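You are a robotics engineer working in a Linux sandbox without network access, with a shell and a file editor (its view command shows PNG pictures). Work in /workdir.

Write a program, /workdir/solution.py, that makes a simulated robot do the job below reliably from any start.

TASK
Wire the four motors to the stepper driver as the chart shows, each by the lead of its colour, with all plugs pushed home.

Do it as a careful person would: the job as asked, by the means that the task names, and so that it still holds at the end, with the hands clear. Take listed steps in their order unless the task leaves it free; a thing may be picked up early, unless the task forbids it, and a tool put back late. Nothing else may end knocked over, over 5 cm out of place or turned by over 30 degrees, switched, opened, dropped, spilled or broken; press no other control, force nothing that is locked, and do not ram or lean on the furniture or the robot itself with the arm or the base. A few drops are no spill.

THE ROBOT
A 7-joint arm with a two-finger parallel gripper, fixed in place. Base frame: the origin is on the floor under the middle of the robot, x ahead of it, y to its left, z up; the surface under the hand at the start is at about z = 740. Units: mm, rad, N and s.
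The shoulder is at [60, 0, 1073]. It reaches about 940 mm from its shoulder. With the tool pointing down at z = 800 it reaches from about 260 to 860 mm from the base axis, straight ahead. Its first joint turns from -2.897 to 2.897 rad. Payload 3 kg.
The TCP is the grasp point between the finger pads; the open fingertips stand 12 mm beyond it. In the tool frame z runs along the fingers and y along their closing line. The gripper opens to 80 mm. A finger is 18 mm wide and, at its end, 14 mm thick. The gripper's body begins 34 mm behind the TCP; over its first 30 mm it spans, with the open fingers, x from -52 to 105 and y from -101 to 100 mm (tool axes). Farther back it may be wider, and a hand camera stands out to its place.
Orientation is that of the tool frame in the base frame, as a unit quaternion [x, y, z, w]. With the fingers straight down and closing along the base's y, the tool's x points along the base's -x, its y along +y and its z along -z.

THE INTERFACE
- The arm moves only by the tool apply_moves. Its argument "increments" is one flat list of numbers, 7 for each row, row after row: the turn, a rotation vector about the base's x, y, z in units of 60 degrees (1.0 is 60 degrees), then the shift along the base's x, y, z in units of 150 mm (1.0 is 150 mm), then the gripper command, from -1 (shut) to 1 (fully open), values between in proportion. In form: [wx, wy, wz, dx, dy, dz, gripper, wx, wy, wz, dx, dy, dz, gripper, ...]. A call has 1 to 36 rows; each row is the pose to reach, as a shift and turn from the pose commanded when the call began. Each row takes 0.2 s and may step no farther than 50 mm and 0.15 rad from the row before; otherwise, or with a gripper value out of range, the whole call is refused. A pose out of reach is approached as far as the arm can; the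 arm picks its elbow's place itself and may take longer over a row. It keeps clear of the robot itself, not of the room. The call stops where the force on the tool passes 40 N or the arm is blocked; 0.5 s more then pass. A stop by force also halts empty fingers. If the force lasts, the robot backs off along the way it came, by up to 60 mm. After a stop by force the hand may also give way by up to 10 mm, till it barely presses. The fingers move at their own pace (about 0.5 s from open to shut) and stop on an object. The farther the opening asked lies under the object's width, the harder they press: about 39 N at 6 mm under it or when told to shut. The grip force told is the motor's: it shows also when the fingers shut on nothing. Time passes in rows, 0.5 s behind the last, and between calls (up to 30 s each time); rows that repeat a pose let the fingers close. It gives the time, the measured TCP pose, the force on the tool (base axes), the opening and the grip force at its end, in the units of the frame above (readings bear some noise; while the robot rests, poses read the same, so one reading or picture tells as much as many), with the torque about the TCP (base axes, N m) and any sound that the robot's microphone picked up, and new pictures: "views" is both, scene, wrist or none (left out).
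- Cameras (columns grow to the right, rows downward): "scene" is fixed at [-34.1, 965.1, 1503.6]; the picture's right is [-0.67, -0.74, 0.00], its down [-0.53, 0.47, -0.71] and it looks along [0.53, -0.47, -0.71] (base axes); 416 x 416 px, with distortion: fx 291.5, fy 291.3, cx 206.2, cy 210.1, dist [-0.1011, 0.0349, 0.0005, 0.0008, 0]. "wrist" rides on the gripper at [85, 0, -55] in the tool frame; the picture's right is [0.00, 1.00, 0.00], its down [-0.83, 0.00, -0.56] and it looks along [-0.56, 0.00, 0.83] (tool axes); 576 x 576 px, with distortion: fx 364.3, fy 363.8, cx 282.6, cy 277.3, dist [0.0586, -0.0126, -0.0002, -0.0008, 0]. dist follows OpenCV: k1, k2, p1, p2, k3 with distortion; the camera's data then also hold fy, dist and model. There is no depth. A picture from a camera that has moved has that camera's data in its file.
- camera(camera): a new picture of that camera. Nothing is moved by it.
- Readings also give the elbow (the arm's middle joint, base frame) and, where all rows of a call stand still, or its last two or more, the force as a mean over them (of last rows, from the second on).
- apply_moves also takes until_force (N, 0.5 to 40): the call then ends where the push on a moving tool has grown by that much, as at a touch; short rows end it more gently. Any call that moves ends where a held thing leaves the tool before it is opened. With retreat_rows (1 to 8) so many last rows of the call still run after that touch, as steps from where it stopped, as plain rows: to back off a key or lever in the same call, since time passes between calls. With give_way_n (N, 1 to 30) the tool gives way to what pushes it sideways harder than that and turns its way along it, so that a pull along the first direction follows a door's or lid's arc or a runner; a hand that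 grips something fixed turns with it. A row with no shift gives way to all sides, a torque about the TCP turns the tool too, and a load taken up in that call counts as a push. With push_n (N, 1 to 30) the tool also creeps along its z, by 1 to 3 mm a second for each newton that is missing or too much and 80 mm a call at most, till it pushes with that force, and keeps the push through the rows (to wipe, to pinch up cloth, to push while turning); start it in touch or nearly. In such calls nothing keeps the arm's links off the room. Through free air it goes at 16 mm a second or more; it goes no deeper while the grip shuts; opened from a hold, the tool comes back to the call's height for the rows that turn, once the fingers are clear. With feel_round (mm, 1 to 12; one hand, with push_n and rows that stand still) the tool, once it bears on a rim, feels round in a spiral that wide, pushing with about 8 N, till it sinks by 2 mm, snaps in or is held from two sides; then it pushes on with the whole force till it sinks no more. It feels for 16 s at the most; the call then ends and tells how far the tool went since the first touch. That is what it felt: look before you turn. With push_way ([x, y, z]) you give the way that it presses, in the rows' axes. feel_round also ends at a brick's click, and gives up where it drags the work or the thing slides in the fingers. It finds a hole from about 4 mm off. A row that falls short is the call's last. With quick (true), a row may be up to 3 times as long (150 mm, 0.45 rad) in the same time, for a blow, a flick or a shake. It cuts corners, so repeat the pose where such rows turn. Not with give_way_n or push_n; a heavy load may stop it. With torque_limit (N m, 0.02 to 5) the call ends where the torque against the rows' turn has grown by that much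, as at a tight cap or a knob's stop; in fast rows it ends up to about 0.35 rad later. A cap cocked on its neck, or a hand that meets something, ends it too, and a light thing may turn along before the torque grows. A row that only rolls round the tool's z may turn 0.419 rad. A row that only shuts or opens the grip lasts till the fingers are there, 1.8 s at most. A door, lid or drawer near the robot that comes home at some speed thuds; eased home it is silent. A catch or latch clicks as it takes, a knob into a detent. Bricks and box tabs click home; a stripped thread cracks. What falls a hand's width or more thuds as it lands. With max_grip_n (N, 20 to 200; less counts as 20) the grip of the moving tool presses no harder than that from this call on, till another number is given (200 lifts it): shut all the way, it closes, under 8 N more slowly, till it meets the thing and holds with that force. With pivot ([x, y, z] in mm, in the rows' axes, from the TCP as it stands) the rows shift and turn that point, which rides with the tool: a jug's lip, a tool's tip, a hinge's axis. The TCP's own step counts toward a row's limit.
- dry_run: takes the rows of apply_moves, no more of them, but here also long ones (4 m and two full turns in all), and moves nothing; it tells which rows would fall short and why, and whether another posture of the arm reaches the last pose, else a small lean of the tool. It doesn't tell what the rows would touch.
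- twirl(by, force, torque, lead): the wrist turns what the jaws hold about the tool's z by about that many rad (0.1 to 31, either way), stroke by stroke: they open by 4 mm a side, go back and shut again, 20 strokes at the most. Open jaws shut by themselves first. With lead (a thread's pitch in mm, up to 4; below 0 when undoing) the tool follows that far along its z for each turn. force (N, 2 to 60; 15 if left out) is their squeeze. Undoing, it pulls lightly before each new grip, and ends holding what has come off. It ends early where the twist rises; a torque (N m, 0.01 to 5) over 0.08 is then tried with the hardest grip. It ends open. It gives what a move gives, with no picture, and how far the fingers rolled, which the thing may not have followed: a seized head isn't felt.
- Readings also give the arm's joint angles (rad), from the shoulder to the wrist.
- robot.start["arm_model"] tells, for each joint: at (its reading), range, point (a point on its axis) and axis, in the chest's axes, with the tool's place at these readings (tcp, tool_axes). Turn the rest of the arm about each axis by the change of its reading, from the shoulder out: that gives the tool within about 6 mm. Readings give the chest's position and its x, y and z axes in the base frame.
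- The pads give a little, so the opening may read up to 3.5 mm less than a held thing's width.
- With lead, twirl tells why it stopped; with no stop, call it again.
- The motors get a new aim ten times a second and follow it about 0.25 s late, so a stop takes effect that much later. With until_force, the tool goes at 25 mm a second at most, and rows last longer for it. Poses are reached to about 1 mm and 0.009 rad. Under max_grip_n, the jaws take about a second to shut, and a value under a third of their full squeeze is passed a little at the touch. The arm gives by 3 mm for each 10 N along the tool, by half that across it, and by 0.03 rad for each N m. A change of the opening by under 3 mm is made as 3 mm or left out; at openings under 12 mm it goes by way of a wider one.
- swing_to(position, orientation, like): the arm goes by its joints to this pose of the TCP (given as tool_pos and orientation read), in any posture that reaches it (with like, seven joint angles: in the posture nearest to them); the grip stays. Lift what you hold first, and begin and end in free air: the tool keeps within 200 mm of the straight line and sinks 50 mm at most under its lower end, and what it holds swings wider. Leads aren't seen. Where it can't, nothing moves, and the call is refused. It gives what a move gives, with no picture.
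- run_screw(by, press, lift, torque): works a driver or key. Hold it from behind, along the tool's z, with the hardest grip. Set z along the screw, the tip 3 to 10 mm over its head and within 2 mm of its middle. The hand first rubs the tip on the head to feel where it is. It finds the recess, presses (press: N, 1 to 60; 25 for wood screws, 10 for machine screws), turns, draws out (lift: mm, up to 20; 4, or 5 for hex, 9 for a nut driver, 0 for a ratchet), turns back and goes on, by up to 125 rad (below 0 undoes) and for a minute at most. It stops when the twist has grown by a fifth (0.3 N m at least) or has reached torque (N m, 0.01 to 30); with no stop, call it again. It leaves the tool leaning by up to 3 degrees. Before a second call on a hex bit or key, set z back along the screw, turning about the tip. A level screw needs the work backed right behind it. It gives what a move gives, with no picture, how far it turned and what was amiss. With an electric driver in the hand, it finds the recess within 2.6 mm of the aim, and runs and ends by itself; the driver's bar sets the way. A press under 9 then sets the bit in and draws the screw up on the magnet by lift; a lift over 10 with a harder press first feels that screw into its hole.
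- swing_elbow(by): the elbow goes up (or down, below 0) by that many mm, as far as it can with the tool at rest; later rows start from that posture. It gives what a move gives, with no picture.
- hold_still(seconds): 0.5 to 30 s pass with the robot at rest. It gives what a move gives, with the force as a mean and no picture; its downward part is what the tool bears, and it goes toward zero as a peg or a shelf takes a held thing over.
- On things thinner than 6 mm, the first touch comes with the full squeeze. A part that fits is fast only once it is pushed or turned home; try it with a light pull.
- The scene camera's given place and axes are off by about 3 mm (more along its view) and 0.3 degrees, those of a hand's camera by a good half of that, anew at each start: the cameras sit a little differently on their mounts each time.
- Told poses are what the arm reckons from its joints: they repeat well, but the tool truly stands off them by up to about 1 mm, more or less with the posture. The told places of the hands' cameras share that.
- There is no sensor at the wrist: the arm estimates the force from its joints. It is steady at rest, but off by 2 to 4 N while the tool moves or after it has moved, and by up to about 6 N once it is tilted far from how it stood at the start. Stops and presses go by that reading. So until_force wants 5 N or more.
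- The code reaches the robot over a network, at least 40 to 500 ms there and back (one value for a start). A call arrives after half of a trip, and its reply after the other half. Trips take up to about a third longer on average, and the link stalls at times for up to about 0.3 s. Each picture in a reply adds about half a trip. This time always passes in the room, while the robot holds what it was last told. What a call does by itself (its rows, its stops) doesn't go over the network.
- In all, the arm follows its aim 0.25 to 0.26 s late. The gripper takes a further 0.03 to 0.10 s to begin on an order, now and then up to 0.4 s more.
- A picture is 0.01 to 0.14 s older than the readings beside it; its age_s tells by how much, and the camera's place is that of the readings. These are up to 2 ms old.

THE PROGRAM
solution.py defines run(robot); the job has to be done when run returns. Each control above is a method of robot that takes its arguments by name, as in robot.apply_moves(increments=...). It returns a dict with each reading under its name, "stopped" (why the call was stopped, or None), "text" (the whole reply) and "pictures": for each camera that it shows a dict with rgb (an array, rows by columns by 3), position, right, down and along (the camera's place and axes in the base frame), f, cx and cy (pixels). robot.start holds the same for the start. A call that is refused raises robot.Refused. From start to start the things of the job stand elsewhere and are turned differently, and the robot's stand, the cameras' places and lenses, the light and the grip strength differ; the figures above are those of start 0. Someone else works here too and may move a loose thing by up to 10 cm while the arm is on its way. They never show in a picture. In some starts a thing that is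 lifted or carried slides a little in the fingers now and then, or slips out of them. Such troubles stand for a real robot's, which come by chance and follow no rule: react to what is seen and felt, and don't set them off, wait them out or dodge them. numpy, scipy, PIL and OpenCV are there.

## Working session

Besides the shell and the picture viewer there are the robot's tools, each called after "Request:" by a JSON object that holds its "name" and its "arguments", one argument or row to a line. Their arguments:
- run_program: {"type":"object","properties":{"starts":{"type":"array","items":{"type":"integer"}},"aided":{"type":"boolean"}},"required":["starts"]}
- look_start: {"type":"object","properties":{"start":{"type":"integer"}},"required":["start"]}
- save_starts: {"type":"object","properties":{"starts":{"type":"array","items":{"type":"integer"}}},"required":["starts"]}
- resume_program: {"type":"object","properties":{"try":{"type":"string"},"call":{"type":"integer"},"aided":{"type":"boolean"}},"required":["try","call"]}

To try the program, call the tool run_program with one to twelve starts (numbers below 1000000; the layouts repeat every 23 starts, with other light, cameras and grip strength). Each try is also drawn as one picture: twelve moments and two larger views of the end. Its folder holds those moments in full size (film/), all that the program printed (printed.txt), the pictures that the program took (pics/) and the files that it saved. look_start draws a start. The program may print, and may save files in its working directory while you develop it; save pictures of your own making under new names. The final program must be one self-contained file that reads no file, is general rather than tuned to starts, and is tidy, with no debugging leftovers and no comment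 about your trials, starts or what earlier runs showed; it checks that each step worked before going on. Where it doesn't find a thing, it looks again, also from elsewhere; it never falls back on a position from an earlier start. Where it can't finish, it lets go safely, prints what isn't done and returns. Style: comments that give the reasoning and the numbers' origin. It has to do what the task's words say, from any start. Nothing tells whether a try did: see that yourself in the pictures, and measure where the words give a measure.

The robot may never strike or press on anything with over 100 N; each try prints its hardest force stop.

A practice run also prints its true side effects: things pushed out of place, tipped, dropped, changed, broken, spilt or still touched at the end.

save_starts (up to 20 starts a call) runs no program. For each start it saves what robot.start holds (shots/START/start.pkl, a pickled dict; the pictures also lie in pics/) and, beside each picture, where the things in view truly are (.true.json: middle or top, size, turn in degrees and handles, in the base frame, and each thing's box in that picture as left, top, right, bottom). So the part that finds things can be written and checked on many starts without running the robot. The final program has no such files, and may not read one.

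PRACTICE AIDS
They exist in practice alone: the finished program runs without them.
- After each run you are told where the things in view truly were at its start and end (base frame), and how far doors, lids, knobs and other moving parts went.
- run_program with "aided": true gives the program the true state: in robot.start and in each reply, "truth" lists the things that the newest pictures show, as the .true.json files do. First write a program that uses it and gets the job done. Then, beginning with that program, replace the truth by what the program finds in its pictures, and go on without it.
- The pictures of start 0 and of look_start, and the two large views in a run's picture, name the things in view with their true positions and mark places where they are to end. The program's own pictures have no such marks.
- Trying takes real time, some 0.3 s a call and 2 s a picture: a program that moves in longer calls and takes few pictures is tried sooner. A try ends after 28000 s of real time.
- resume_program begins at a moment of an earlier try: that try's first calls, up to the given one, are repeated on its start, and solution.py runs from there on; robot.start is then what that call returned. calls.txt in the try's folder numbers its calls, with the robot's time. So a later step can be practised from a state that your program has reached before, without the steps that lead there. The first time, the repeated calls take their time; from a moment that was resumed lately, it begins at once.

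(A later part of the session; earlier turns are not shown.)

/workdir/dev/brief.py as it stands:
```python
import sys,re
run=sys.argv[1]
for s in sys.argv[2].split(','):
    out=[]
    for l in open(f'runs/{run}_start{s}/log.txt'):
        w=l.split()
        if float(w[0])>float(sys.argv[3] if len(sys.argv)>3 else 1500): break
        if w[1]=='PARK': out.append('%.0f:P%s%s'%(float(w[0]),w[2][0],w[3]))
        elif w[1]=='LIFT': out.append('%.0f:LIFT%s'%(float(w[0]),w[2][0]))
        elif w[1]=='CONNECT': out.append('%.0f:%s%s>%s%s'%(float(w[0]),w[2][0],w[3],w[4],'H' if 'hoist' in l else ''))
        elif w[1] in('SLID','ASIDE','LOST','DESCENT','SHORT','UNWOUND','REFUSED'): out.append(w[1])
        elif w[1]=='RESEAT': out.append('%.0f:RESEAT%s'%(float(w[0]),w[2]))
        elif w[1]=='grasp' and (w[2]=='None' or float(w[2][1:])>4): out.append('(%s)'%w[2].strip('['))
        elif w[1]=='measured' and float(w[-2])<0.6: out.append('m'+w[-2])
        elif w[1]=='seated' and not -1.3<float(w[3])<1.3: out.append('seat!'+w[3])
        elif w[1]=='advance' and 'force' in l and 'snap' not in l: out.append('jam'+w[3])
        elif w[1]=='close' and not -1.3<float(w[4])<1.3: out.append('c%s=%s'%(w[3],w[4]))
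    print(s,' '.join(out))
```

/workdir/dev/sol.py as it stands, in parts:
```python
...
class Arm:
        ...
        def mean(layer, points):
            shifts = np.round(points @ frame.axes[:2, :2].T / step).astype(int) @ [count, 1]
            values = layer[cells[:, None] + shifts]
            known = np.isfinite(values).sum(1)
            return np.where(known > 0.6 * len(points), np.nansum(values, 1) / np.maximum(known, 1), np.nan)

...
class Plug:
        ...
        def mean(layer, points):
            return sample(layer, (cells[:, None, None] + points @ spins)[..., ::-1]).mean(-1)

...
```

Request:
{"name": "run_program", "arguments": {
  "starts": [23,28,29,30,32,34,36,37,39,40,42,45]
}}

```text
start 23: the program ran to its end; ended at 615 s after 286 calls; force stops 0; side effects: none; picture: runs/014_start23/film.png
truly, at the start (base frame, mm): motor lead middle [409.0, 433.0, 744.0]; lead plug middle [438.0, 559.0, 747.0], turned -30.0 degrees; lead plug middle [499.0, 521.0, 747.0], turned -31.0 degrees; motor lead middle [478.0, 378.0, 744.0]; lead plug middle [553.0, 478.0, 747.0], turned -56.0 degrees; lead plug middle [600.0, 423.0, 747.0], turned -51.0 degrees; motor lead middle [603.0, 245.0, 743.0]; lead plug middle [640.0, 367.0, 747.0], turned -33.0 degrees; lead plug middle [700.0, 328.0, 747.0], turned -33.0 degrees; motor lead middle [167.0, 625.0, 743.0]; lead plug middle [277.0, 691.0, 747.0], turned -75.0 degrees; lead plug middle [295.0, 621.0, 747.0], turned -75.0 degrees
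truly, at the end (base frame, mm): motor lead middle [345.0, 590.0, 756.0]; lead plug middle [332.0, 750.0, 772.0], turned -45.0 degrees; lead plug middle [509.0, 573.0, 772.0], turned -45.0 degrees; motor lead middle [356.0, 557.0, 759.0]; lead plug middle [396.0, 686.0, 772.0], turned -45.0 degrees; lead plug middle [474.0, 609.0, 772.0], turned -45.0 degrees; motor lead middle [518.0, 399.0, 755.0]; lead plug middle [545.0, 538.0, 772.0], turned -45.0 degrees; lead plug middle [658.0, 425.0, 772.0], turned -45.0 degrees; motor lead middle [570.0, 353.0, 756.0]; lead plug middle [580.0, 503.0, 772.0], turned -45.0 degrees; lead plug middle [722.0, 361.0, 772.0], turned -45.0 degrees
All eight plugs are home.

start 28: the program ran to its end; ended at 466 s after 208 calls; force stops 0; side effects: none; picture: runs/014_start28/film.png
truly, at the start (base frame, mm): motor lead middle [353.0, 426.0, 743.0]; lead plug middle [423.0, 533.0, 747.0], turned -45.0 degrees; lead plug middle [469.0, 478.0, 747.0], turned -50.0 degrees; motor lead middle [426.0, 344.0, 743.0]; lead plug middle [503.0, 446.0, 747.0], turned -54.0 degrees; lead plug middle [546.0, 388.0, 747.0], turned -54.0 degrees; motor lead middle [453.0, 168.0, 743.0]; lead plug middle [539.0, 263.0, 747.0], turned -59.0 degrees; lead plug middle [577.0, 201.0, 747.0], turned -59.0 degrees; motor lead middle [246.0, 411.0, 744.0]; lead plug middle [265.0, 543.0, 747.0], turned -17.0 degrees; lead plug middle [304.0, 510.0, 747.0], turned -11.0 degrees
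truly, at the end (base frame, mm): motor lead middle [346.0, 516.0, 756.0]; lead plug middle [333.0, 679.0, 772.0], turned -45.0 degrees; lead plug middle [509.0, 502.0, 772.0], turned -45.0 degrees; motor lead middle [348.0, 493.0, 756.0]; lead plug middle [396.0, 616.0, 772.0], turned -45.0 degrees; lead plug middle [474.0, 538.0, 772.0], turned -45.0 degrees; motor lead middle [518.0, 328.0, 755.0]; lead plug middle [545.0, 467.0, 772.0], turned -45.0 degrees; lead plug middle [658.0, 354.0, 772.0], turned -45.0 degrees; motor lead middle [569.0, 282.0, 756.0]; lead plug middle [580.0, 432.0, 772.0], turned -45.0 degrees; lead plug middle [722.0, 290.0, 772.0], turned -45.0 degrees
All eight plugs are home.

start 29: the program ran to its end; ended at 557 s after 249 calls; force stops 0; side effects: none; picture: runs/014_start29/film.png
truly, at the start (base frame, mm): motor lead middle [458.0, 391.0, 745.0]; lead plug middle [492.0, 504.0, 747.0], turned -35.0 degrees; lead plug middle [556.0, 483.0, 747.0], turned -40.0 degrees; motor lead middle [461.0, 276.0, 743.0]; lead plug middle [509.0, 395.0, 747.0], turned -38.0 degrees; lead plug middle [565.0, 351.0, 747.0], turned -38.0 degrees; motor lead middle [586.0, 169.0, 743.0]; lead plug middle [639.0, 285.0, 747.0], turned -41.0 degrees; lead plug middle [694.0, 238.0, 747.0], turned -41.0 degrees; motor lead middle [368.0, 429.0, 743.0]; lead plug middle [374.0, 562.0, 747.0], turned -16.0 degrees; lead plug middle [428.0, 531.0, 747.0], turned -10.0 degrees
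truly, at the end (base frame, mm): motor lead middle [417.0, 516.0, 756.0]; lead plug middle [403.0, 679.0, 772.0], turned -45.0 degrees; lead plug middle [580.0, 503.0, 772.0], turned -45.0 degrees; motor lead middle [419.0, 493.0, 756.0]; lead plug middle [467.0, 616.0, 772.0], turned -45.0 degrees; lead plug middle [545.0, 538.0, 772.0], turned -45.0 degrees; motor lead middle [588.0, 328.0, 755.0]; lead plug middle [616.0, 467.0, 772.0], turned -45.0 degrees; lead plug middle [729.0, 354.0, 772.0], turned -45.0 degrees; motor lead middle [640.0, 282.0, 756.0]; lead plug middle [651.0, 432.0, 772.0], turned -45.0 degrees; lead plug middle [792.0, 290.0, 772.0], turned -45.0 degrees
All eight plugs are home.

start 30: the program ran to its end; ended at 508 s after 222 calls; force stops 0; side effects: none; picture: runs/014_start30/film.png
truly, at the start (base frame, mm): motor lead middle [354.0, 429.0, 743.0]; lead plug middle [446.0, 519.0, 747.0], turned -62.0 degrees; lead plug middle [479.0, 455.0, 747.0], turned -62.0 degrees; motor lead middle [556.0, 281.0, 743.0]; lead plug middle [556.0, 409.0, 747.0], turned -16.0 degrees; lead plug middle [625.0, 389.0, 747.0], turned -16.0 degrees; motor lead middle [694.0, 172.0, 743.0]; lead plug middle [721.0, 297.0, 747.0], turned -29.0 degrees; lead plug middle [784.0, 262.0, 747.0], turned -29.0 degrees; motor lead middle [202.0, 486.0, 742.0]; lead plug middle [288.0, 580.0, 747.0], turned -59.0 degrees; lead plug middle [325.0, 519.0, 747.0], turned -58.0 degrees
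truly, at the end (base frame, mm): motor lead middle [381.0, 551.0, 755.0]; lead plug middle [368.0, 715.0, 772.0], turned -45.0 degrees; lead plug middle [545.0, 538.0, 772.0], turned -45.0 degrees; motor lead middle [380.0, 532.0, 755.0]; lead plug middle [431.0, 651.0, 772.0], turned -45.0 degrees; lead plug middle [509.0, 573.0, 772.0], turned -45.0 degrees; motor lead middle [553.0, 363.0, 755.0]; lead plug middle [580.0, 502.0, 772.0], turned -45.0 degrees; lead plug middle [693.0, 389.0, 772.0], turned -45.0 degrees; motor lead middle [605.0, 317.0, 757.0]; lead plug middle [616.0, 467.0, 772.0], turned -45.0 degrees; lead plug middle [757.0, 326.0, 772.0], turned -45.0 degrees
All eight plugs are home.

start 32: the program ran to its end; ended at 494 s after 206 calls; force stops 0; side effects: none; picture: runs/014_start32/film.png
truly, at the start (base frame, mm): motor lead middle [363.0, 366.0, 743.0]; lead plug middle [403.0, 487.0, 747.0], turned -35.0 degrees; lead plug middle [462.0, 445.0, 747.0], turned -35.0 degrees; motor lead middle [479.0, 251.0, 743.0]; lead plug middle [522.0, 371.0, 747.0], turned -36.0 degrees; lead plug middle [580.0, 329.0, 747.0], turned -36.0 degrees; motor lead middle [564.0, 126.0, 743.0]; lead plug middle [567.0, 254.0, 747.0], turned -18.0 degrees; lead plug middle [636.0, 232.0, 747.0], turned -18.0 degrees; motor lead middle [203.0, 400.0, 742.0]; lead plug middle [235.0, 523.0, 747.0], turned -31.0 degrees; lead plug middle [297.0, 486.0, 747.0], turned -31.0 degrees
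truly, at the end (base frame, mm): motor lead middle [346.0, 516.0, 756.0]; lead plug middle [332.0, 679.0, 772.0], turned -45.0 degrees; lead plug middle [509.0, 503.0, 772.0], turned -45.0 degrees; motor lead middle [348.0, 493.0, 756.0]; lead plug middle [396.0, 616.0, 772.0], turned -45.0 degrees; lead plug middle [474.0, 538.0, 772.0], turned -45.0 degrees; motor lead middle [518.0, 328.0, 755.0]; lead plug middle [545.0, 467.0, 772.0], turned -45.0 degrees; lead plug middle [658.0, 354.0, 772.0], turned -45.0 degrees; motor lead middle [570.0, 282.0, 756.0]; lead plug middle [580.0, 432.0, 772.0], turned -45.0 degrees; lead plug middle [722.0, 290.0, 772.0], turned -45.0 degrees
All eight plugs are home.

start 34: the program ran to its end; ended at 591 s after 241 calls; force stops 0; side effects: none; picture: runs/014_start34/film.png
truly, at the start (base frame, mm): motor lead middle [293.0, 299.0, 743.0]; lead plug middle [372.0, 401.0, 747.0], turned -57.0 degrees; lead plug middle [435.0, 293.0, 747.0], turned -80.0 degrees; motor lead middle [412.0, 288.0, 744.0]; lead plug middle [431.0, 407.0, 747.0], turned -34.0 degrees; lead plug middle [521.0, 376.0, 747.0], turned -38.0 degrees; motor lead middle [436.0, 130.0, 743.0]; lead plug middle [470.0, 253.0, 747.0], turned -32.0 degrees; lead plug middle [531.0, 215.0, 747.0], turned -32.0 degrees; motor lead middle [68.0, 470.0, 742.0]; lead plug middle [163.0, 555.0, 747.0], turned -65.0 degrees; lead plug middle [194.0, 490.0, 747.0], turned -64.0 degrees
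truly, at the end (base frame, mm): motor lead middle [275.0, 515.0, 756.0]; lead plug middle [262.0, 679.0, 772.0], turned -44.0 degrees; lead plug middle [438.0, 502.0, 772.0], turned -46.0 degrees; motor lead middle [276.0, 494.0, 756.0]; lead plug middle [325.0, 615.0, 772.0], turned -45.0 degrees; lead plug middle [403.0, 538.0, 772.0], turned -45.0 degrees; motor lead middle [447.0, 327.0, 755.0]; lead plug middle [474.0, 467.0, 772.0], turned -45.0 degrees; lead plug middle [587.0, 354.0, 772.0], turned -44.0 degrees; motor lead middle [499.0, 282.0, 757.0]; lead plug middle [509.0, 432.0, 772.0], turned -45.0 degrees; lead plug middle [651.0, 290.0, 773.0], turned -45.0 degrees
All eight plugs are home.

start 36: the program ran to its end; ended at 461 s after 221 calls; force stops 0; side effects: none; picture: runs/014_start36/film.png
truly, at the start (base frame, mm): motor lead middle [298.0, 473.0, 743.0]; lead plug middle [375.0, 566.0, 747.0], turned -58.0 degrees; lead plug middle [425.0, 513.0, 747.0], turned -63.0 degrees; motor lead middle [337.0, 343.0, 743.0]; lead plug middle [375.0, 465.0, 747.0], turned -34.0 degrees; lead plug middle [435.0, 425.0, 747.0], turned -34.0 degrees; motor lead middle [388.0, 235.0, 743.0]; lead plug middle [460.0, 341.0, 747.0], turned -51.0 degrees; lead plug middle [505.0, 285.0, 747.0], turned -51.0 degrees; motor lead middle [236.0, 549.0, 743.0]; lead plug middle [313.0, 667.0, 747.0], turned -45.0 degrees; lead plug middle [329.0, 603.0, 747.0], turned -32.0 degrees
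truly, at the end (base frame, mm): motor lead middle [275.0, 587.0, 755.0]; lead plug middle [262.0, 750.0, 772.0], turned -45.0 degrees; lead plug middle [438.0, 573.0, 772.0], turned -45.0 degrees; motor lead middle [277.0, 564.0, 756.0]; lead plug middle [325.0, 686.0, 772.0], turned -45.0 degrees; lead plug middle [403.0, 609.0, 772.0], turned -45.0 degrees; motor lead middle [447.0, 398.0, 755.0]; lead plug middle [474.0, 538.0, 772.0], turned -45.0 degrees; lead plug middle [587.0, 425.0, 772.0], turned -45.0 degrees; motor lead middle [499.0, 353.0, 756.0]; lead plug middle [509.0, 503.0, 772.0], turned -45.0 degrees; lead plug middle [651.0, 361.0, 772.0], turned -45.0 degrees
All eight plugs are home.

start 37: the program ran to its end; ended at 631 s after 275 calls; force stops 0; side effects: none; picture: runs/014_start37/film.png
truly, at the start (base frame, mm): motor lead middle [268.0, 445.0, 743.0]; lead plug middle [375.0, 514.0, 747.0], turned -74.0 degrees; lead plug middle [395.0, 445.0, 747.0], turned -74.0 degrees; motor lead middle [443.0, 330.0, 743.0]; lead plug middle [536.0, 418.0, 747.0], turned -63.0 degrees; lead plug middle [569.0, 354.0, 747.0], turned -63.0 degrees; motor lead middle [590.0, 220.0, 743.0]; lead plug middle [670.0, 320.0, 747.0], turned -55.0 degrees; lead plug middle [711.0, 261.0, 747.0], turned -55.0 degrees; motor lead middle [205.0, 592.0, 743.0]; lead plug middle [302.0, 675.0, 747.0], turned -66.0 degrees; lead plug middle [332.0, 610.0, 747.0], turned -66.0 degrees
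truly, at the end (base frame, mm): motor lead middle [311.0, 551.0, 755.0]; lead plug middle [297.0, 715.0, 772.0], turned -45.0 degrees; lead plug middle [474.0, 538.0, 772.0], turned -45.0 degrees; motor lead middle [313.0, 528.0, 756.0]; lead plug middle [361.0, 651.0, 772.0], turned -45.0 degrees; lead plug middle [439.0, 573.0, 772.0], turned -45.0 degrees; motor lead middle [483.0, 363.0, 755.0]; lead plug middle [510.0, 502.0, 772.0], turned -45.0 degrees; lead plug middle [623.0, 389.0, 772.0], turned -45.0 degrees; motor lead middle [534.0, 317.0, 756.0]; lead plug middle [545.0, 467.0, 772.0], turned -45.0 degrees; lead plug middle [686.0, 325.0, 772.0], turned -45.0 degrees
All eight plugs are home.

start 39: the program ran to its end; ended at 654 s after 301 calls; force stops 0; side effects: none; picture: runs/014_start39/film.png
truly, at the start (base frame, mm): motor lead middle [377.0, 295.0, 743.0]; lead plug middle [435.0, 409.0, 747.0], turned -44.0 degrees; lead plug middle [487.0, 359.0, 747.0], turned -44.0 degrees; motor lead middle [470.0, 163.0, 743.0]; lead plug middle [476.0, 291.0, 747.0], turned -19.0 degrees; lead plug middle [544.0, 267.0, 747.0], turned -19.0 degrees; motor lead middle [534.0, 130.0, 745.0]; lead plug middle [609.0, 218.0, 747.0], turned -64.0 degrees; lead plug middle [659.0, 182.0, 747.0], turned -57.0 degrees; motor lead middle [228.0, 525.0, 743.0]; lead plug middle [341.0, 583.0, 747.0], turned -79.0 degrees; lead plug middle [355.0, 513.0, 747.0], turned -79.0 degrees; dice pack middle [827.0, 78.0, 749.0], turned -41.0 degrees
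truly, at the end (base frame, mm): motor lead middle [346.0, 445.0, 756.0]; lead plug middle [333.0, 609.0, 772.0], turned -45.0 degrees; lead plug middle [509.0, 432.0, 772.0], turned -45.0 degrees; motor lead middle [348.0, 422.0, 756.0]; lead plug middle [396.0, 545.0, 772.0], turned -45.0 degrees; lead plug middle [474.0, 467.0, 772.0], turned -45.0 degrees; motor lead middle [518.0, 257.0, 756.0]; lead plug middle [545.0, 396.0, 772.0], turned -45.0 degrees; lead plug middle [658.0, 283.0, 772.0], turned -45.0 degrees; motor lead middle [570.0, 211.0, 756.0]; lead plug middle [580.0, 361.0, 772.0], turned -45.0 degrees; lead plug middle [722.0, 220.0, 772.0], turned -45.0 degrees
All eight plugs are home.

start 40: the program ran to its end; ended at 528 s after 222 calls; force stops 0; side effects: none; picture: runs/014_start40/film.png
truly, at the start (base frame, mm): motor lead middle [476.0, 377.0, 743.0]; lead plug middle [563.0, 470.0, 747.0], turned -59.0 degrees; lead plug middle [600.0, 408.0, 747.0], turned -59.0 degrees; motor lead middle [572.0, 207.0, 743.0]; lead plug middle [565.0, 335.0, 747.0], turned -13.0 degrees; lead plug middle [635.0, 318.0, 747.0], turned -13.0 degrees; motor lead middle [690.0, 158.0, 743.0]; lead plug middle [693.0, 285.0, 747.0], turned -18.0 degrees; lead plug middle [762.0, 263.0, 747.0], turned -18.0 degrees; motor lead middle [343.0, 500.0, 743.0]; lead plug middle [417.0, 603.0, 747.0], turned -52.0 degrees; lead plug middle [462.0, 547.0, 747.0], turned -52.0 degrees
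truly, at the end (base frame, mm): motor lead middle [451.0, 482.0, 756.0]; lead plug middle [439.0, 644.0, 772.0], turned -45.0 degrees; lead plug middle [616.0, 467.0, 772.0], turned -45.0 degrees; motor lead middle [454.0, 458.0, 757.0]; lead plug middle [502.0, 580.0, 772.0], turned -45.0 degrees; lead plug middle [580.0, 502.0, 772.0], turned -45.0 degrees; motor lead middle [624.0, 292.0, 756.0]; lead plug middle [651.0, 431.0, 772.0], turned -45.0 degrees; lead plug middle [764.0, 318.0, 772.0], turned -45.0 degrees; motor lead middle [675.0, 247.0, 756.0]; lead plug middle [686.0, 396.0, 772.0], turned -45.0 degrees; lead plug middle [828.0, 255.0, 772.0], turned -45.0 degrees
All eight plugs are home.

start 42: the program ran to its end; ended at 589 s after 253 calls; force stops 0; side effects: none; picture: runs/014_start42/film.png
truly, at the start (base frame, mm): motor lead middle [381.0, 419.0, 743.0]; lead plug middle [463.0, 517.0, 747.0], turned -56.0 degrees; lead plug middle [503.0, 457.0, 747.0], turned -56.0 degrees; motor lead middle [544.0, 247.0, 743.0]; lead plug middle [555.0, 373.0, 747.0], turned -23.0 degrees; lead plug middle [622.0, 349.0, 747.0], turned -23.0 degrees; motor lead middle [540.0, 168.0, 745.0]; lead plug middle [632.0, 253.0, 747.0], turned -63.0 degrees; lead plug middle [667.0, 192.0, 747.0], turned -67.0 degrees; motor lead middle [207.0, 498.0, 743.0]; lead plug middle [234.0, 623.0, 747.0], turned -28.0 degrees; lead plug middle [297.0, 589.0, 747.0], turned -28.0 degrees
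truly, at the end (base frame, mm): motor lead middle [345.0, 517.0, 755.0]; lead plug middle [333.0, 679.0, 772.0], turned -45.0 degrees; lead plug middle [509.0, 502.0, 772.0], turned -45.0 degrees; motor lead middle [346.0, 496.0, 756.0]; lead plug middle [396.0, 616.0, 772.0], turned -45.0 degrees; lead plug middle [474.0, 538.0, 772.0], turned -45.0 degrees; motor lead middle [518.0, 328.0, 755.0]; lead plug middle [545.0, 467.0, 772.0], turned -45.0 degrees; lead plug middle [658.0, 354.0, 772.0], turned -45.0 degrees; motor lead middle [570.0, 282.0, 756.0]; lead plug middle [580.0, 432.0, 772.0], turned -45.0 degrees; lead plug middle [722.0, 290.0, 772.0], turned -45.0 degrees
All eight plugs are home.

start 45: the program ran to its end; ended at 538 s after 221 calls; force stops 0; side effects: none; picture: runs/014_start45/film.png
truly, at the start (base frame, mm): motor lead middle [396.0, 464.0, 743.0]; lead plug middle [476.0, 571.0, 747.0], turned -66.0 degrees; lead plug middle [506.0, 505.0, 747.0], turned -66.0 degrees; motor lead middle [585.0, 280.0, 744.0]; lead plug middle [632.0, 397.0, 747.0], turned -41.0 degrees; lead plug middle [686.0, 350.0, 747.0], turned -41.0 degrees; motor lead middle [521.0, 225.0, 743.0]; lead plug middle [628.0, 295.0, 747.0], turned -73.0 degrees; lead plug middle [649.0, 226.0, 747.0], turned -73.0 degrees; motor lead middle [280.0, 436.0, 743.0]; lead plug middle [311.0, 560.0, 747.0], turned -30.0 degrees; lead plug middle [373.0, 524.0, 747.0], turned -30.0 degrees
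truly, at the end (base frame, mm): motor lead middle [423.0, 511.0, 755.0]; lead plug middle [403.0, 679.0, 772.0], turned -45.0 degrees; lead plug middle [580.0, 503.0, 772.0], turned -45.0 degrees; motor lead middle [414.0, 501.0, 756.0]; lead plug middle [467.0, 616.0, 772.0], turned -45.0 degrees; lead plug middle [545.0, 538.0, 772.0], turned -45.0 degrees; motor lead middle [588.0, 328.0, 755.0]; lead plug middle [616.0, 467.0, 772.0], turned -45.0 degrees; lead plug middle [729.0, 354.0, 772.0], turned -45.0 degrees; motor lead middle [640.0, 282.0, 756.0]; lead plug middle [651.0, 432.0, 772.0], turned -45.0 degrees; lead plug middle [792.0, 290.0, 772.0], turned -45.0 degrees
All eight plugs are home.
```

```bash
cd /workdir; python dev/brief.py 014 23,28,29,30,32,34,36,37,39,40,42,45 | cut -c1-600; grep -h "joints" runs/014*/log.txt | awk '{gsub(/\[/,"",$3); print $3,$5}' | sort -k2 -n | awk '{a[NR]=$0} END{for(i=1;i<=NR;i+=int(NR/25))printf "%s; ",a[i]; print a[NR]}'; grep -h SHORT runs/014*/log.txt | head
```

```text
23 30:Py0 63:Py1 96:r0>0 135:Pg0 (18.2) 170:Pg0 (15.2) 204:Pg1 237:Pg0 (14.8) 272:r0>3 (5.00) ASIDE 306:r0>3 344:g0>1 383:g0>2 425:b0>4 464:b0>6 506:y0>5H 568:y0>7
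28 31:Py0 66:Py1 100:r0>0 141:r0>3 183:g0>1 225:g0>2 266:b0>4 306:b0>6 348:y0>5H UNWOUND 417:y0>7
29 31:Pg1 63:Pg0 101:Py0 133:Py1 165:r0>0 206:r0>3 (6.37) ASIDE 240:r0>3 282:g0>1 322:g0>2 364:b0>4 404:b0>6 445:y0>5H SHORT 505:y0>7
30 31:Py0 65:Py1 100:r0>0 141:r0>3 182:g0>1 223:g0>2 (5.00) ASIDE 260:g0>2 302:b0>4 345:b0>6 394:y0>5H 463:y0>7
32 33:Py0 69:Py1 104:r0>0 148:r0>3 192:g0>1 236:g0>2 280:b0>4 324:b0>6 369:y0>5H UNWOUND 442:y0>7
34 UNWOUND 38:LIFTg 98:Py0 131:Py1 166:r0>0 seat!-1.76 210:r0>3 255:g0>1H 322:g0>2 366:b0>4 411:b0>6 464:y0>5H 541:y0>7
36 29:Py0 62:Py1 94:r0>0 132:r0>3 (5.00) ASIDE 168:r0>3 207:g0>1 244:g0>2 282:b0>4 319:b0>6 358:y0>5H 417:y0>7
37 33:Py0 69:Py1 104:r0>0 146:r0>3 189:g0>1 233:g0>2 jam10.8 ASIDE 284:g0>2 (4.20) 328:b0>4 371:b0>6 jam12.0 ASIDE 424:b0>6 469:y0>5H jam10.7 ASIDE 538:y0>5 581:y0>7
39 31:Py0 66:Py1 99:r0>0 140:r0>3 180:g0>1 220:g0>2 261:b0>4 SLID ASIDE 299:b0>4 SLID ASIDE 338:b0>4 SLID ASIDE 378:b0>4 SLID ASIDE 417:b0>4 SLID ASIDE 456:b0>4 496:b0>6 539:y0>5H UNWOUND 608:y0>7
40 32:Py0 70:Py1 105:r0>0 150:r0>3 (5.00) ASIDE 186:r0>3 231:g0>1 276:g0>2 321:b0>4 365:b0>6 411:y0>5H SHORT SHORT 476:y0>7
42 32:Py0 67:Py1 102:r0>0 145:r0>3 (6.37) ASIDE 180:r0>3 222:Pb0 257:g0>1 301:g0>2 (6.37) ASIDE 340:g0>2 381:b0>4 423:b0>6 467:y0>5H UNWOUND 538:y0>7
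45 34:Py0 71:Py1 107:r0>0 153:r0>3 199:g0>1 245:g0>2 (6.37) ASIDE 281:g0>2 327:b0>4 370:b0>6 416:y0>5H SHORT 485:y0>7 c1=-1.39 c0=-1.41
2.67 -2.05; 1.58 -0.81; 1.94 -0.79; 1.44 -0.73; 1.60 -0.70; 1.12 -0.67; 2.09 -0.66; 1.39 -0.63; 1.46 -0.61; 1.82 -0.59; 1.50 -0.57; 1.27 -0.55; 1.39 -0.54; 1.23 -0.52; 1.15 -0.50; 1.31 -0.45; 1.06 -0.43; 1.83 -0.41; 1.87 -0.34; 1.39 -0.30; 1.73 -0.27; 1.14 -0.24; 1.25 -0.20; 0.66 -0.13; 0.96 -0.06; 0.87 0.05; 0.45 0.14
 473.2   SHORT [-33.0 28.9 -1.00] [0.56 0.82 -0.79 0.45 0.59 2.18 -3.17]
 441.5   SHORT [-65.0 63.0 -0.70] [0.51 0.81 -0.69 0.43 0.59 2.18 -2.89]
 443.1   SHORT [-51.3 48.7 45.6] [0.49 0.81 -0.63 0.47 0.50 2.13 -3.00]
 448.9   SHORT [-29.1 21.5 -0.70] [0.45 0.75 -0.37 0.48 0.27 2.14 -3.16]
```

View /workdir/runs/014_start39/film.png

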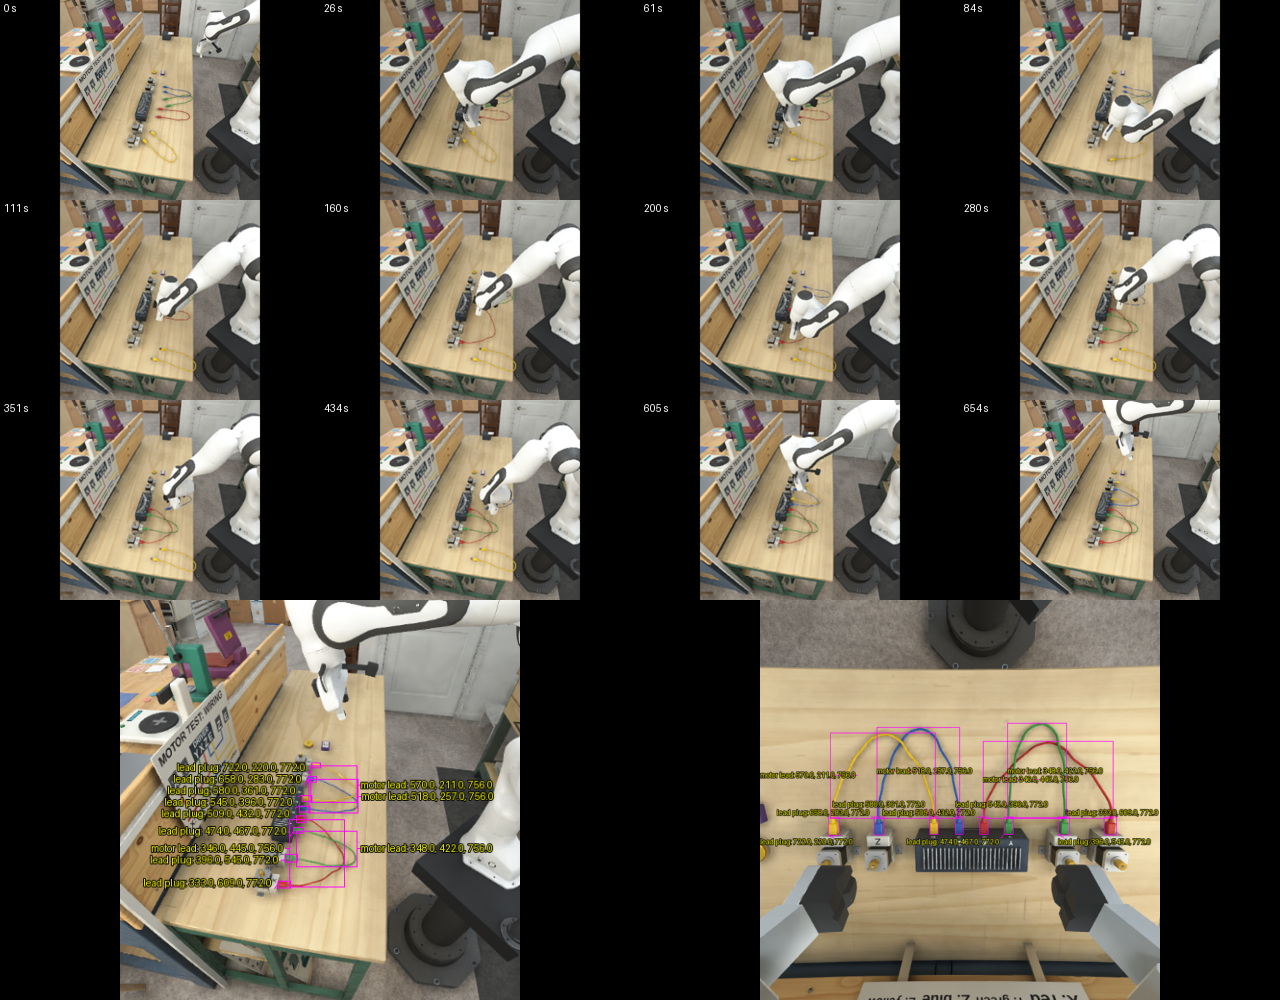

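```bash
cd /workdir; awk '$1>255 && $1<500' runs/014_start39/log.txt | grep -E "hold|SLID|shut|mouth|advance" | cut -c1-150; echo; grep -E "cal|hold|mouth|advance|seated|shut|CONNECT" runs/014_start37/log.txt | cut -c1-130
```

```text
 276.8   shut 14.4 33.8 [-0.48 -0.43 -0.21]
 276.8   hold [1.81 -0.47 0.18] 0.53 0.74 121
 281.9   hold [0.42 0.13 -0.19] 1.38 0.80 127
 281.9   SLID
 316.4   shut 14.1 33.5 [-0.04 0.03 0.71]
 316.4   hold [2.37 -0.57 -0.35] -0.02 0.74 119
 321.0   hold [0.22 0.09 0.08] 0.69 0.74 126
 321.0   SLID
 356.1   shut 14.4 34.2 [-0.05 -0.33 -0.21]
 356.1   hold [3.60 -0.16 -0.42] 0.60 0.70 123
 360.7   hold [-0.05 -0.31 0.21] -0.37 0.80 128
 360.7   SLID
 395.1   shut 14.4 34.0 [-0.21 -0.48 -0.01]
 395.1   hold [3.28 -0.17 0.20] -0.49 0.74 123
 399.6   hold [-0.23 -0.33 -0.22] 0.75 0.82 130
 399.6   SLID
 434.3   shut 14.4 33.7 [0.04 0.14 0.19]
 434.3   hold [2.80 -0.93 0.30] 0.40 0.62 122
 438.7   hold [-0.10 0.63 0.05] 1.02 0.83 127
 438.7   SLID
 472.1   shut 14.4 33.7 [0.24 -0.73 -0.21]
 472.1   hold [2.36 -0.54 0.51] 0.68 0.71 124
 476.4   hold [0.01 0.16 -0.17] 1.11 0.84 128
 476.4   mouth [-0.12 -0.00 0.16]
 480.0   advance 7.50 8.16 [-1.77 -0.78 -0.40]  None
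 482.4   advance -5 -2.42 [0.83 -8.04 0.06] snap None

  21.2 cal 17 [0 1 2 3 4 5 6 7] 0.26 [0.26 -1.94 0.95] [-0.04 0.04 0.13] [499 527 740] 45.1
  51.1   shut 14.3 35.8 [-0.35 0.16 -0.11]
  86.2   shut 14.3 35.5 [0.13 -0.40 0.29]
 103.5 CONNECT red 0 0 
 120.3   shut 14.3 36.2 [0.72 0.22 -0.11]
 120.3   hold [-0.09 0.16 1.92] -0.32 0.84 122
 126.0   hold [0.30 -0.05 0.02] -0.38 0.89 122
 126.0   mouth [-0.26 0.00 -0.16]
 129.8   advance 7.50 8.28 [-2.06 -4.17 1.40]  None
 132.5   advance -5 -0.44 [0.33 -14.8 3.28] snap None
 137.6   seated 0 -0.83 1.00
 146.4 CONNECT red 0 3 
 162.9   shut 14.3 36.5 [0.54 0.46 0.29]
 162.9   hold [0.25 0.01 1.17] -0.01 0.78 120
 168.8   hold [0.42 -0.09 -0.07] -0.14 0.94 121
 168.8   mouth [-0.16 0.00 0.10]
 172.5   advance 7.50 8.95 [-0.71 -1.41 0.10]  None
 175.1   advance -5 -0.63 [-0.33 -13.3 2.73] snap None
 179.8   seated 3 0.52 1.00
 189.1 CONNECT green 0 1 
 205.3   shut 14.3 35.7 [0.23 -0.07 -0.11]
 205.3   hold [0.07 -0.20 0.99] -0.37 0.89 121
 212.9   hold [0.32 -0.11 0.27] 0.09 0.88 122
 212.9   mouth [-0.04 -0.00 -0.24]
 216.7   advance 7.50 8.56 [0.14 -2.83 -0.10]  None
 219.3   advance -5 -1.16 [-0.00 -12.7 3.04] snap None
 224.0   seated 1 -0.92 1.00
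 232.9 CONNECT green 0 2 
 250.0   shut 14.3 36.0 [0.29 -0.26 -0.31]
 250.0   hold [0.20 -0.21 1.42] 0.25 0.85 120
 255.7   hold [0.52 0.19 0.14] -0.33 0.98 120
 255.7   mouth [-0.23 -0.00 -0.95]
 259.4   advance 7.50 10.8 [-1.27 1.56 0.10]  stopped in row 5: the force on the tool changed by as much as was asked; the command
 283.5 CONNECT green 0 2 
 302.1   shut 14.0 35.9 [0.55 0.72 2.19]
 302.1   hold [0.36 -0.11 1.00] -0.20 0.90 112
 307.2   hold [0.21 -0.21 -0.30] -0.13 0.95 114
 307.2   mouth [-0.16 0.00 0.01]
 311.0   advance 7.50 8.41 [-0.50 -5.16 0.90]  None
 313.6   advance -5 -0.45 [0.45 -14.8 5.40] snap None
 318.5   seated 2 0.21 1.00
 327.5 CONNECT blue 0 4 
 343.6   shut 14.3 36.2 [0.59 0.41 -0.11]
 343.6   hold [0.30 -0.06 1.08] -0.44 0.80 123
 350.6   hold [0.49 -0.11 -0.18] -0.38 0.90 125
 350.6   mouth [0.17 0.00 -0.06]
 354.4   advance 7.50 8.77 [-1.00 -3.68 1.50]  None
 356.9   advance -5 -0.61 [-2.23 -13.8 4.89] snap None
 361.6   seated 4 0.48 1.00
 371.0 CONNECT blue 0 6 
 389.0   shut 14.3 35.4 [-0.13 -0.25 0.09]
 389.0   hold [-0.09 -0.37 2.09] -0.81 0.77 121
 395.5   hold [0.45 0.11 0.16] 0.23 0.89 122
 395.5   mouth [0.38 0.00 -0.04]
 399.4   advance 7.50 12.0 [-0.78 0.50 0.30]  stopped in row 5: the force on the tool changed by as much as was asked; the command
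 424.2 CONNECT blue 0 6 
 443.8   shut 14.3 36.2 [0.18 -0.23 0.59]
 443.8   hold [0.77 0.24 1.02] -1.48 0.72 122
 449.4   hold [0.15 -0.42 0.20] 0.35 0.93 123
 449.4   mouth [0.24 -0.00 -0.09]
 453.1   advance 7.50 8.69 [-2.20 -2.33 0.00]  None
 455.7   advance -5 -0.50 [-2.69 -13.9 3.61] snap None
 460.4   seated 6 -0.26 1.00
 469.4 CONNECT yellow 0 5 hoist
 485.1   shut 14.3 36.4 [0.44 -0.59 -0.61]
 485.1   hold [0.21 -0.04 1.55] -0.15 0.77 124
 513.7   hold [0.42 -0.20 -0.31] -0.01 0.90 125
 513.7   mouth [0.32 0.00 -0.91]
 517.5   advance 7.50 10.7 [-0.49 0.35 1.30]  stopped in row 5: the force on the tool changed by as much as was asked; the command
 537.8 CONNECT yellow 0 5 
 555.9   shut 14.3 35.9 [0.36 -0.07 0.66]
 555.9   hold [1.27 -0.25 0.50] 3.94 0.88 128
 560.6   hold [1.42 0.08 -0.55] -0.41 0.84 131
 560.6   mouth None
 564.4   advance 7.50 8.36 [-0.50 -0.07 -2.20]  None
 567.0   advance -5 -2.45 [-0.21 -7.37 -1.17] snap None
 571.8   seated 5 0.88 1.00
 581.0 CONNECT yellow 0 7 
 599.2   shut 14.3 36.3 [-0.32 -0.28 -0.51]
 599.2   hold [0.74 -0.31 1.20] -0.75 0.78 125
 604.4   hold [-0.02 0.19 0.50] -0.48 0.83 125
 604.4   mouth [0.36 0.00 -0.33]
 608.2   advance 7.50 9.15 [-2.62 -3.18 -0.90]  None
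 610.8   advance -5 -0.44 [-4.28 -12.8 2.69] snap None
 615.5   seated 7 0.82 0.99
```

View /workdir/runs/014_start39/tiles.jpg

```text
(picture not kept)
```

```bash
cd /workdir; cat > dev/t_press.py <<'E'
import re,glob,sys,numpy as np
num=lambda l:[float(x) for x in re.findall(r'-?\d+\.?\d*',l)]
rows=[]
for f in sorted(sum([glob.glob(f'runs/{r}_*/log.txt') for r in sys.argv[1].split(',')],[])):
    cur=None; out=[]
    for l in open(f):
        w=l.split()
        if float(w[0])>900: break
        if w[1] in('CONNECT','PARK','LIFT'): cur={'c':w[2][0],'holds':[],'t':float(w[0])} if w[1]=='CONNECT' else None
        if cur is None: continue
        n=num(l)[1:]
        if w[1]=='measured': cur['h']=n[2]; cur['rise']=n[4]
        if w[1]=='hold': cur['holds'].append(n)
        if w[1]=='mouth': cur['m']=n if n else [0,0,0]
        if w[1]=='SLID': print('SLID',f[5:16],cur['t'],cur['c'],cur['holds'])
        if w[1]=='advance':
            if n[0]==7.5: cur['f1']=n[2:5]; cur['jam']='stopped' in l; cur['g1']=n[1]
            if 'snap' in l or (n[0]==7.5 and n[1]>10.5):
                cur['f2']=n[2:5]; cur['g2']=n[1]; out.append(cur); cur=None
    ok=[c for c in out if len(c['holds'])==2 and abs(c['rise'])<4 and c['h']<9]
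    if not ok: continue
    A=np.array([[c['h'],c['holds'][0][0]+c['holds'][1][0],c['holds'][0][2]+c['holds'][1][2],c['m'][2],c['f1'][2],c['f2'][2],c['g2'],c['f2'][1],c['jam']] for c in ok])
    rows.append(A); print(f[5:16],len(A),'h,along,up,mouth,fh1,fh2,gap,fv,jam',np.round(A.mean(0),2),'sd',np.round(A.std(0)[:4],2))
A=np.concatenate(rows); B=A[A[:,8]==0]
print(np.round(np.corrcoef(np.c_[B[:,:7],B[:,0]+B[:,2]-B[:,3]].T),2)); print(A[A[:,8]==1])
E
python dev/t_press.py 010,011,012,014
```

```text
012_start1/ 8 h,along,up,mouth,fh1,fh2,gap,fv,jam [  6.79   0.83   0.48   0.06  -1.6    1.3   -1.18 -14.79   0.  ] sd [0.57 0.5  0.6  0.25]
012_start10 8 h,along,up,mouth,fh1,fh2,gap,fv,jam [  6.85   1.54  -0.07   0.02  -2.38  -0.71  -1.62 -13.21   0.  ] sd [0.24 0.48 0.34 0.22]
012_start11 15 h,along,up,mouth,fh1,fh2,gap,fv,jam [ 6.410e+00  1.600e+00 -1.700e-01  1.000e-02 -5.100e-01 -2.100e-01
  9.308e+01 -1.620e+00  0.000e+00] sd [0.29 0.73 0.85 0.05]
012_start12 8 h,along,up,mouth,fh1,fh2,gap,fv,jam [ 6.21e+00  1.55e+00  7.00e-01  1.00e-02 -3.50e-01  1.55e+00 -1.75e+00
 -1.21e+01  0.00e+00] sd [0.48 0.84 0.63 0.16]
012_start15 6 h,along,up,mouth,fh1,fh2,gap,fv,jam [  7.03   0.43   0.32   0.41   0.13   2.65  -1.19 -14.02   0.  ] sd [0.45 0.66 0.71 0.92]
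012_start18 6 h,along,up,mouth,fh1,fh2,gap,fv,jam [  7.43   0.93  -0.2    0.24  -1.13   1.17  -1.34 -13.14   0.  ] sd [0.3  0.54 0.4  0.68]
012_start2/ 9 h,along,up,mouth,fh1,fh2,gap,fv,jam [  6.81   0.28   0.48   0.16  -1.73   1.17  -0.79 -14.04   0.  ] sd [0.39 0.63 0.3  0.57]
SLID 012_start20 263.6 g [[-0.01, -0.45, 1.76, 0.12, 0.87, 108.0], [0.09, 0.05, -1.7, 4.67, 0.89, 97.0]]
012_start20 6 h,along,up,mouth,fh1,fh2,gap,fv,jam [  6.59   1.03   0.67  -0.03   1.48   3.94  -1.03 -14.53   0.  ] sd [0.24 0.42 0.38 0.19]
SLID 012_start21 422.3 b [[0.8, 0.13, -0.05, -0.66, 0.77, 110.0], [3.01, 0.11, -1.07, 1.22, 0.73, 102.0]]
SLID 012_start21 464.8 b [[2.31, 0.17, 0.16, 0.66, 0.75, 114.0], [-0.72, -0.39, -0.4, 3.73, 0.81, 107.0]]
012_start21 8 h,along,up,mouth,fh1,fh2,gap,fv,jam [  6.42   1.63   0.24  -0.06  -1.48   1.1   -1.44 -14.76   0.  ] sd [0.37 1.05 0.5  0.16]
SLID 012_start3/ 138.1 r [[0.69, 0.61, -1.1, -1.24, 0.88, 102.0], [-0.17, 0.33, -0.4, 4.35, 0.66, 95.0]]
012_start3/ 8 h,along,up,mouth,fh1,fh2,gap,fv,jam [  6.96   1.29  -0.29  -0.17   0.19   2.1   -1.63 -14.65   0.  ] sd [0.35 0.47 0.53 0.2 ]
012_start4/ 8 h,along,up,mouth,fh1,fh2,gap,fv,jam [  6.66   2.75  -0.36  -0.47  -1.29   0.5   -2.32 -11.25   0.12] sd [0.35 1.05 0.48 0.31]
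012_start8/ 8 h,along,up,mouth,fh1,fh2,gap,fv,jam [  6.88   0.79   0.42  -0.1   -0.29   2.11  -1.7  -13.2    0.  ] sd [0.32 1.   0.56 0.08]
014_start23 8 h,along,up,mouth,fh1,fh2,gap,fv,jam [  6.05   0.73   0.75  -0.48   1.56   5.2   -0.6  -16.51   0.  ] sd [0.41 0.75 0.58 0.19]
014_start28 8 h,along,up,mouth,fh1,fh2,gap,fv,jam [  6.8    1.44  -0.22  -0.06  -1.66   0.7   -1.57 -12.23   0.  ] sd [0.28 0.67 0.41 0.13]
014_start29 8 h,along,up,mouth,fh1,fh2,gap,fv,jam [ 6.690e+00  9.300e-01  5.100e-01  1.000e-02  1.250e+00  3.890e+00
 -8.600e-01 -1.651e+01  0.000e+00] sd [0.25 0.63 0.31 0.27]
014_start30 8 h,along,up,mouth,fh1,fh2,gap,fv,jam [  6.75   2.31  -0.2   -0.11   0.39   2.65  -1.95 -10.36   0.  ] sd [0.34 1.36 0.53 0.19]
014_start32 8 h,along,up,mouth,fh1,fh2,gap,fv,jam [  7.08   1.81  -0.19   0.25  -0.81   0.86  -1.87 -12.64   0.  ] sd [0.29 0.99 0.55 0.14]
014_start34 7 h,along,up,mouth,fh1,fh2,gap,fv,jam [  7.44   2.6   -0.68   0.17  -0.34   1.39  -2.11 -13.13   0.  ] sd [0.4  1.1  0.45 0.24]
014_start36 8 h,along,up,mouth,fh1,fh2,gap,fv,jam [  6.54   1.09   0.46  -0.08  -1.2    0.73  -1.71 -13.06   0.  ] sd [0.35 0.37 0.37 0.2 ]
014_start37 10 h,along,up,mouth,fh1,fh2,gap,fv,jam [ 5.71  0.6   1.39 -0.27  0.46  2.73  2.93 -9.37  0.3 ] sd [0.32 0.21 0.45 0.35]
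SLID 014_start39 261.3 b [[1.81, -0.47, 0.18, 0.53, 0.74, 121.0], [0.42, 0.13, -0.19, 1.38, 0.8, 127.0]]
SLID 014_start39 298.9 b [[2.37, -0.57, -0.35, -0.02, 0.74, 119.0], [0.22, 0.09, 0.08, 0.69, 0.74, 126.0]]
SLID 014_start39 338.1 b [[3.6, -0.16, -0.42, 0.6, 0.7, 123.0], [-0.05, -0.31, 0.21, -0.37, 0.8, 128.0]]
SLID 014_start39 377.6 b [[3.28, -0.17, 0.2, -0.49, 0.74, 123.0], [-0.23, -0.33, -0.22, 0.75, 0.82, 130.0]]
SLID 014_start39 416.6 b [[2.8, -0.93, 0.3, 0.4, 0.62, 122.0], [-0.1, 0.63, 0.05, 1.02, 0.83, 127.0]]
014_start39 8 h,along,up,mouth,fh1,fh2,gap,fv,jam [  6.91   1.72   0.07  -0.04   0.92   1.77  -1.74 -11.12   0.  ] sd [0.32 0.81 0.46 0.16]
014_start40 8 h,along,up,mouth,fh1,fh2,gap,fv,jam [  6.56   1.54   0.2   -0.07  -0.77   1.    -1.69 -13.23   0.  ] sd [0.36 0.91 0.54 0.19]
014_start42 8 h,along,up,mouth,fh1,fh2,gap,fv,jam [ 7.130e+00  7.900e-01 -0.000e+00 -1.000e-02 -1.600e-01  2.490e+00
 -8.700e-01 -1.384e+01  0.000e+00] sd [0.49 0.57 0.76 0.15]
014_start45 7 h,along,up,mouth,fh1,fh2,gap,fv,jam [  7.32   0.63   0.41   0.03   0.24   2.34  -1.63 -11.82   0.  ] sd [0.39 0.94 0.73 0.16]
[[ 1.    0.17 -0.63  0.14 -0.07 -0.11 -0.17  0.07]
 [ 0.17  1.   -0.54 -0.23 -0.15 -0.37  0.07 -0.37]
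 [-0.63 -0.54  1.    0.15  0.13  0.33 -0.18  0.57]
 [ 0.14 -0.23  0.15  1.   -0.25 -0.2   0.02 -0.31]
 [-0.07 -0.15  0.13 -0.25  1.    0.68 -0.01  0.26]
 [-0.11 -0.37  0.33 -0.2   0.68  1.   -0.29  0.45]
 [-0.17  0.07 -0.18  0.02 -0.01 -0.29  1.   -0.42]
 [ 0.07 -0.37  0.57 -0.31  0.26  0.45 -0.42  1.  ]]
[[ 6.46  1.83 -0.29 -0.29 -2.7   2.2  -1.56 -8.89  1.  ]
 [ 5.61  0.72  1.56 -0.95  0.1   0.1  10.8   1.56  1.  ]
 [ 5.36  0.36  2.25 -0.04  0.3   0.3  12.    0.5   1.  ]
 [ 5.6   0.63  1.24 -0.91  1.3   1.3  10.7   0.35  1.  ]]
```

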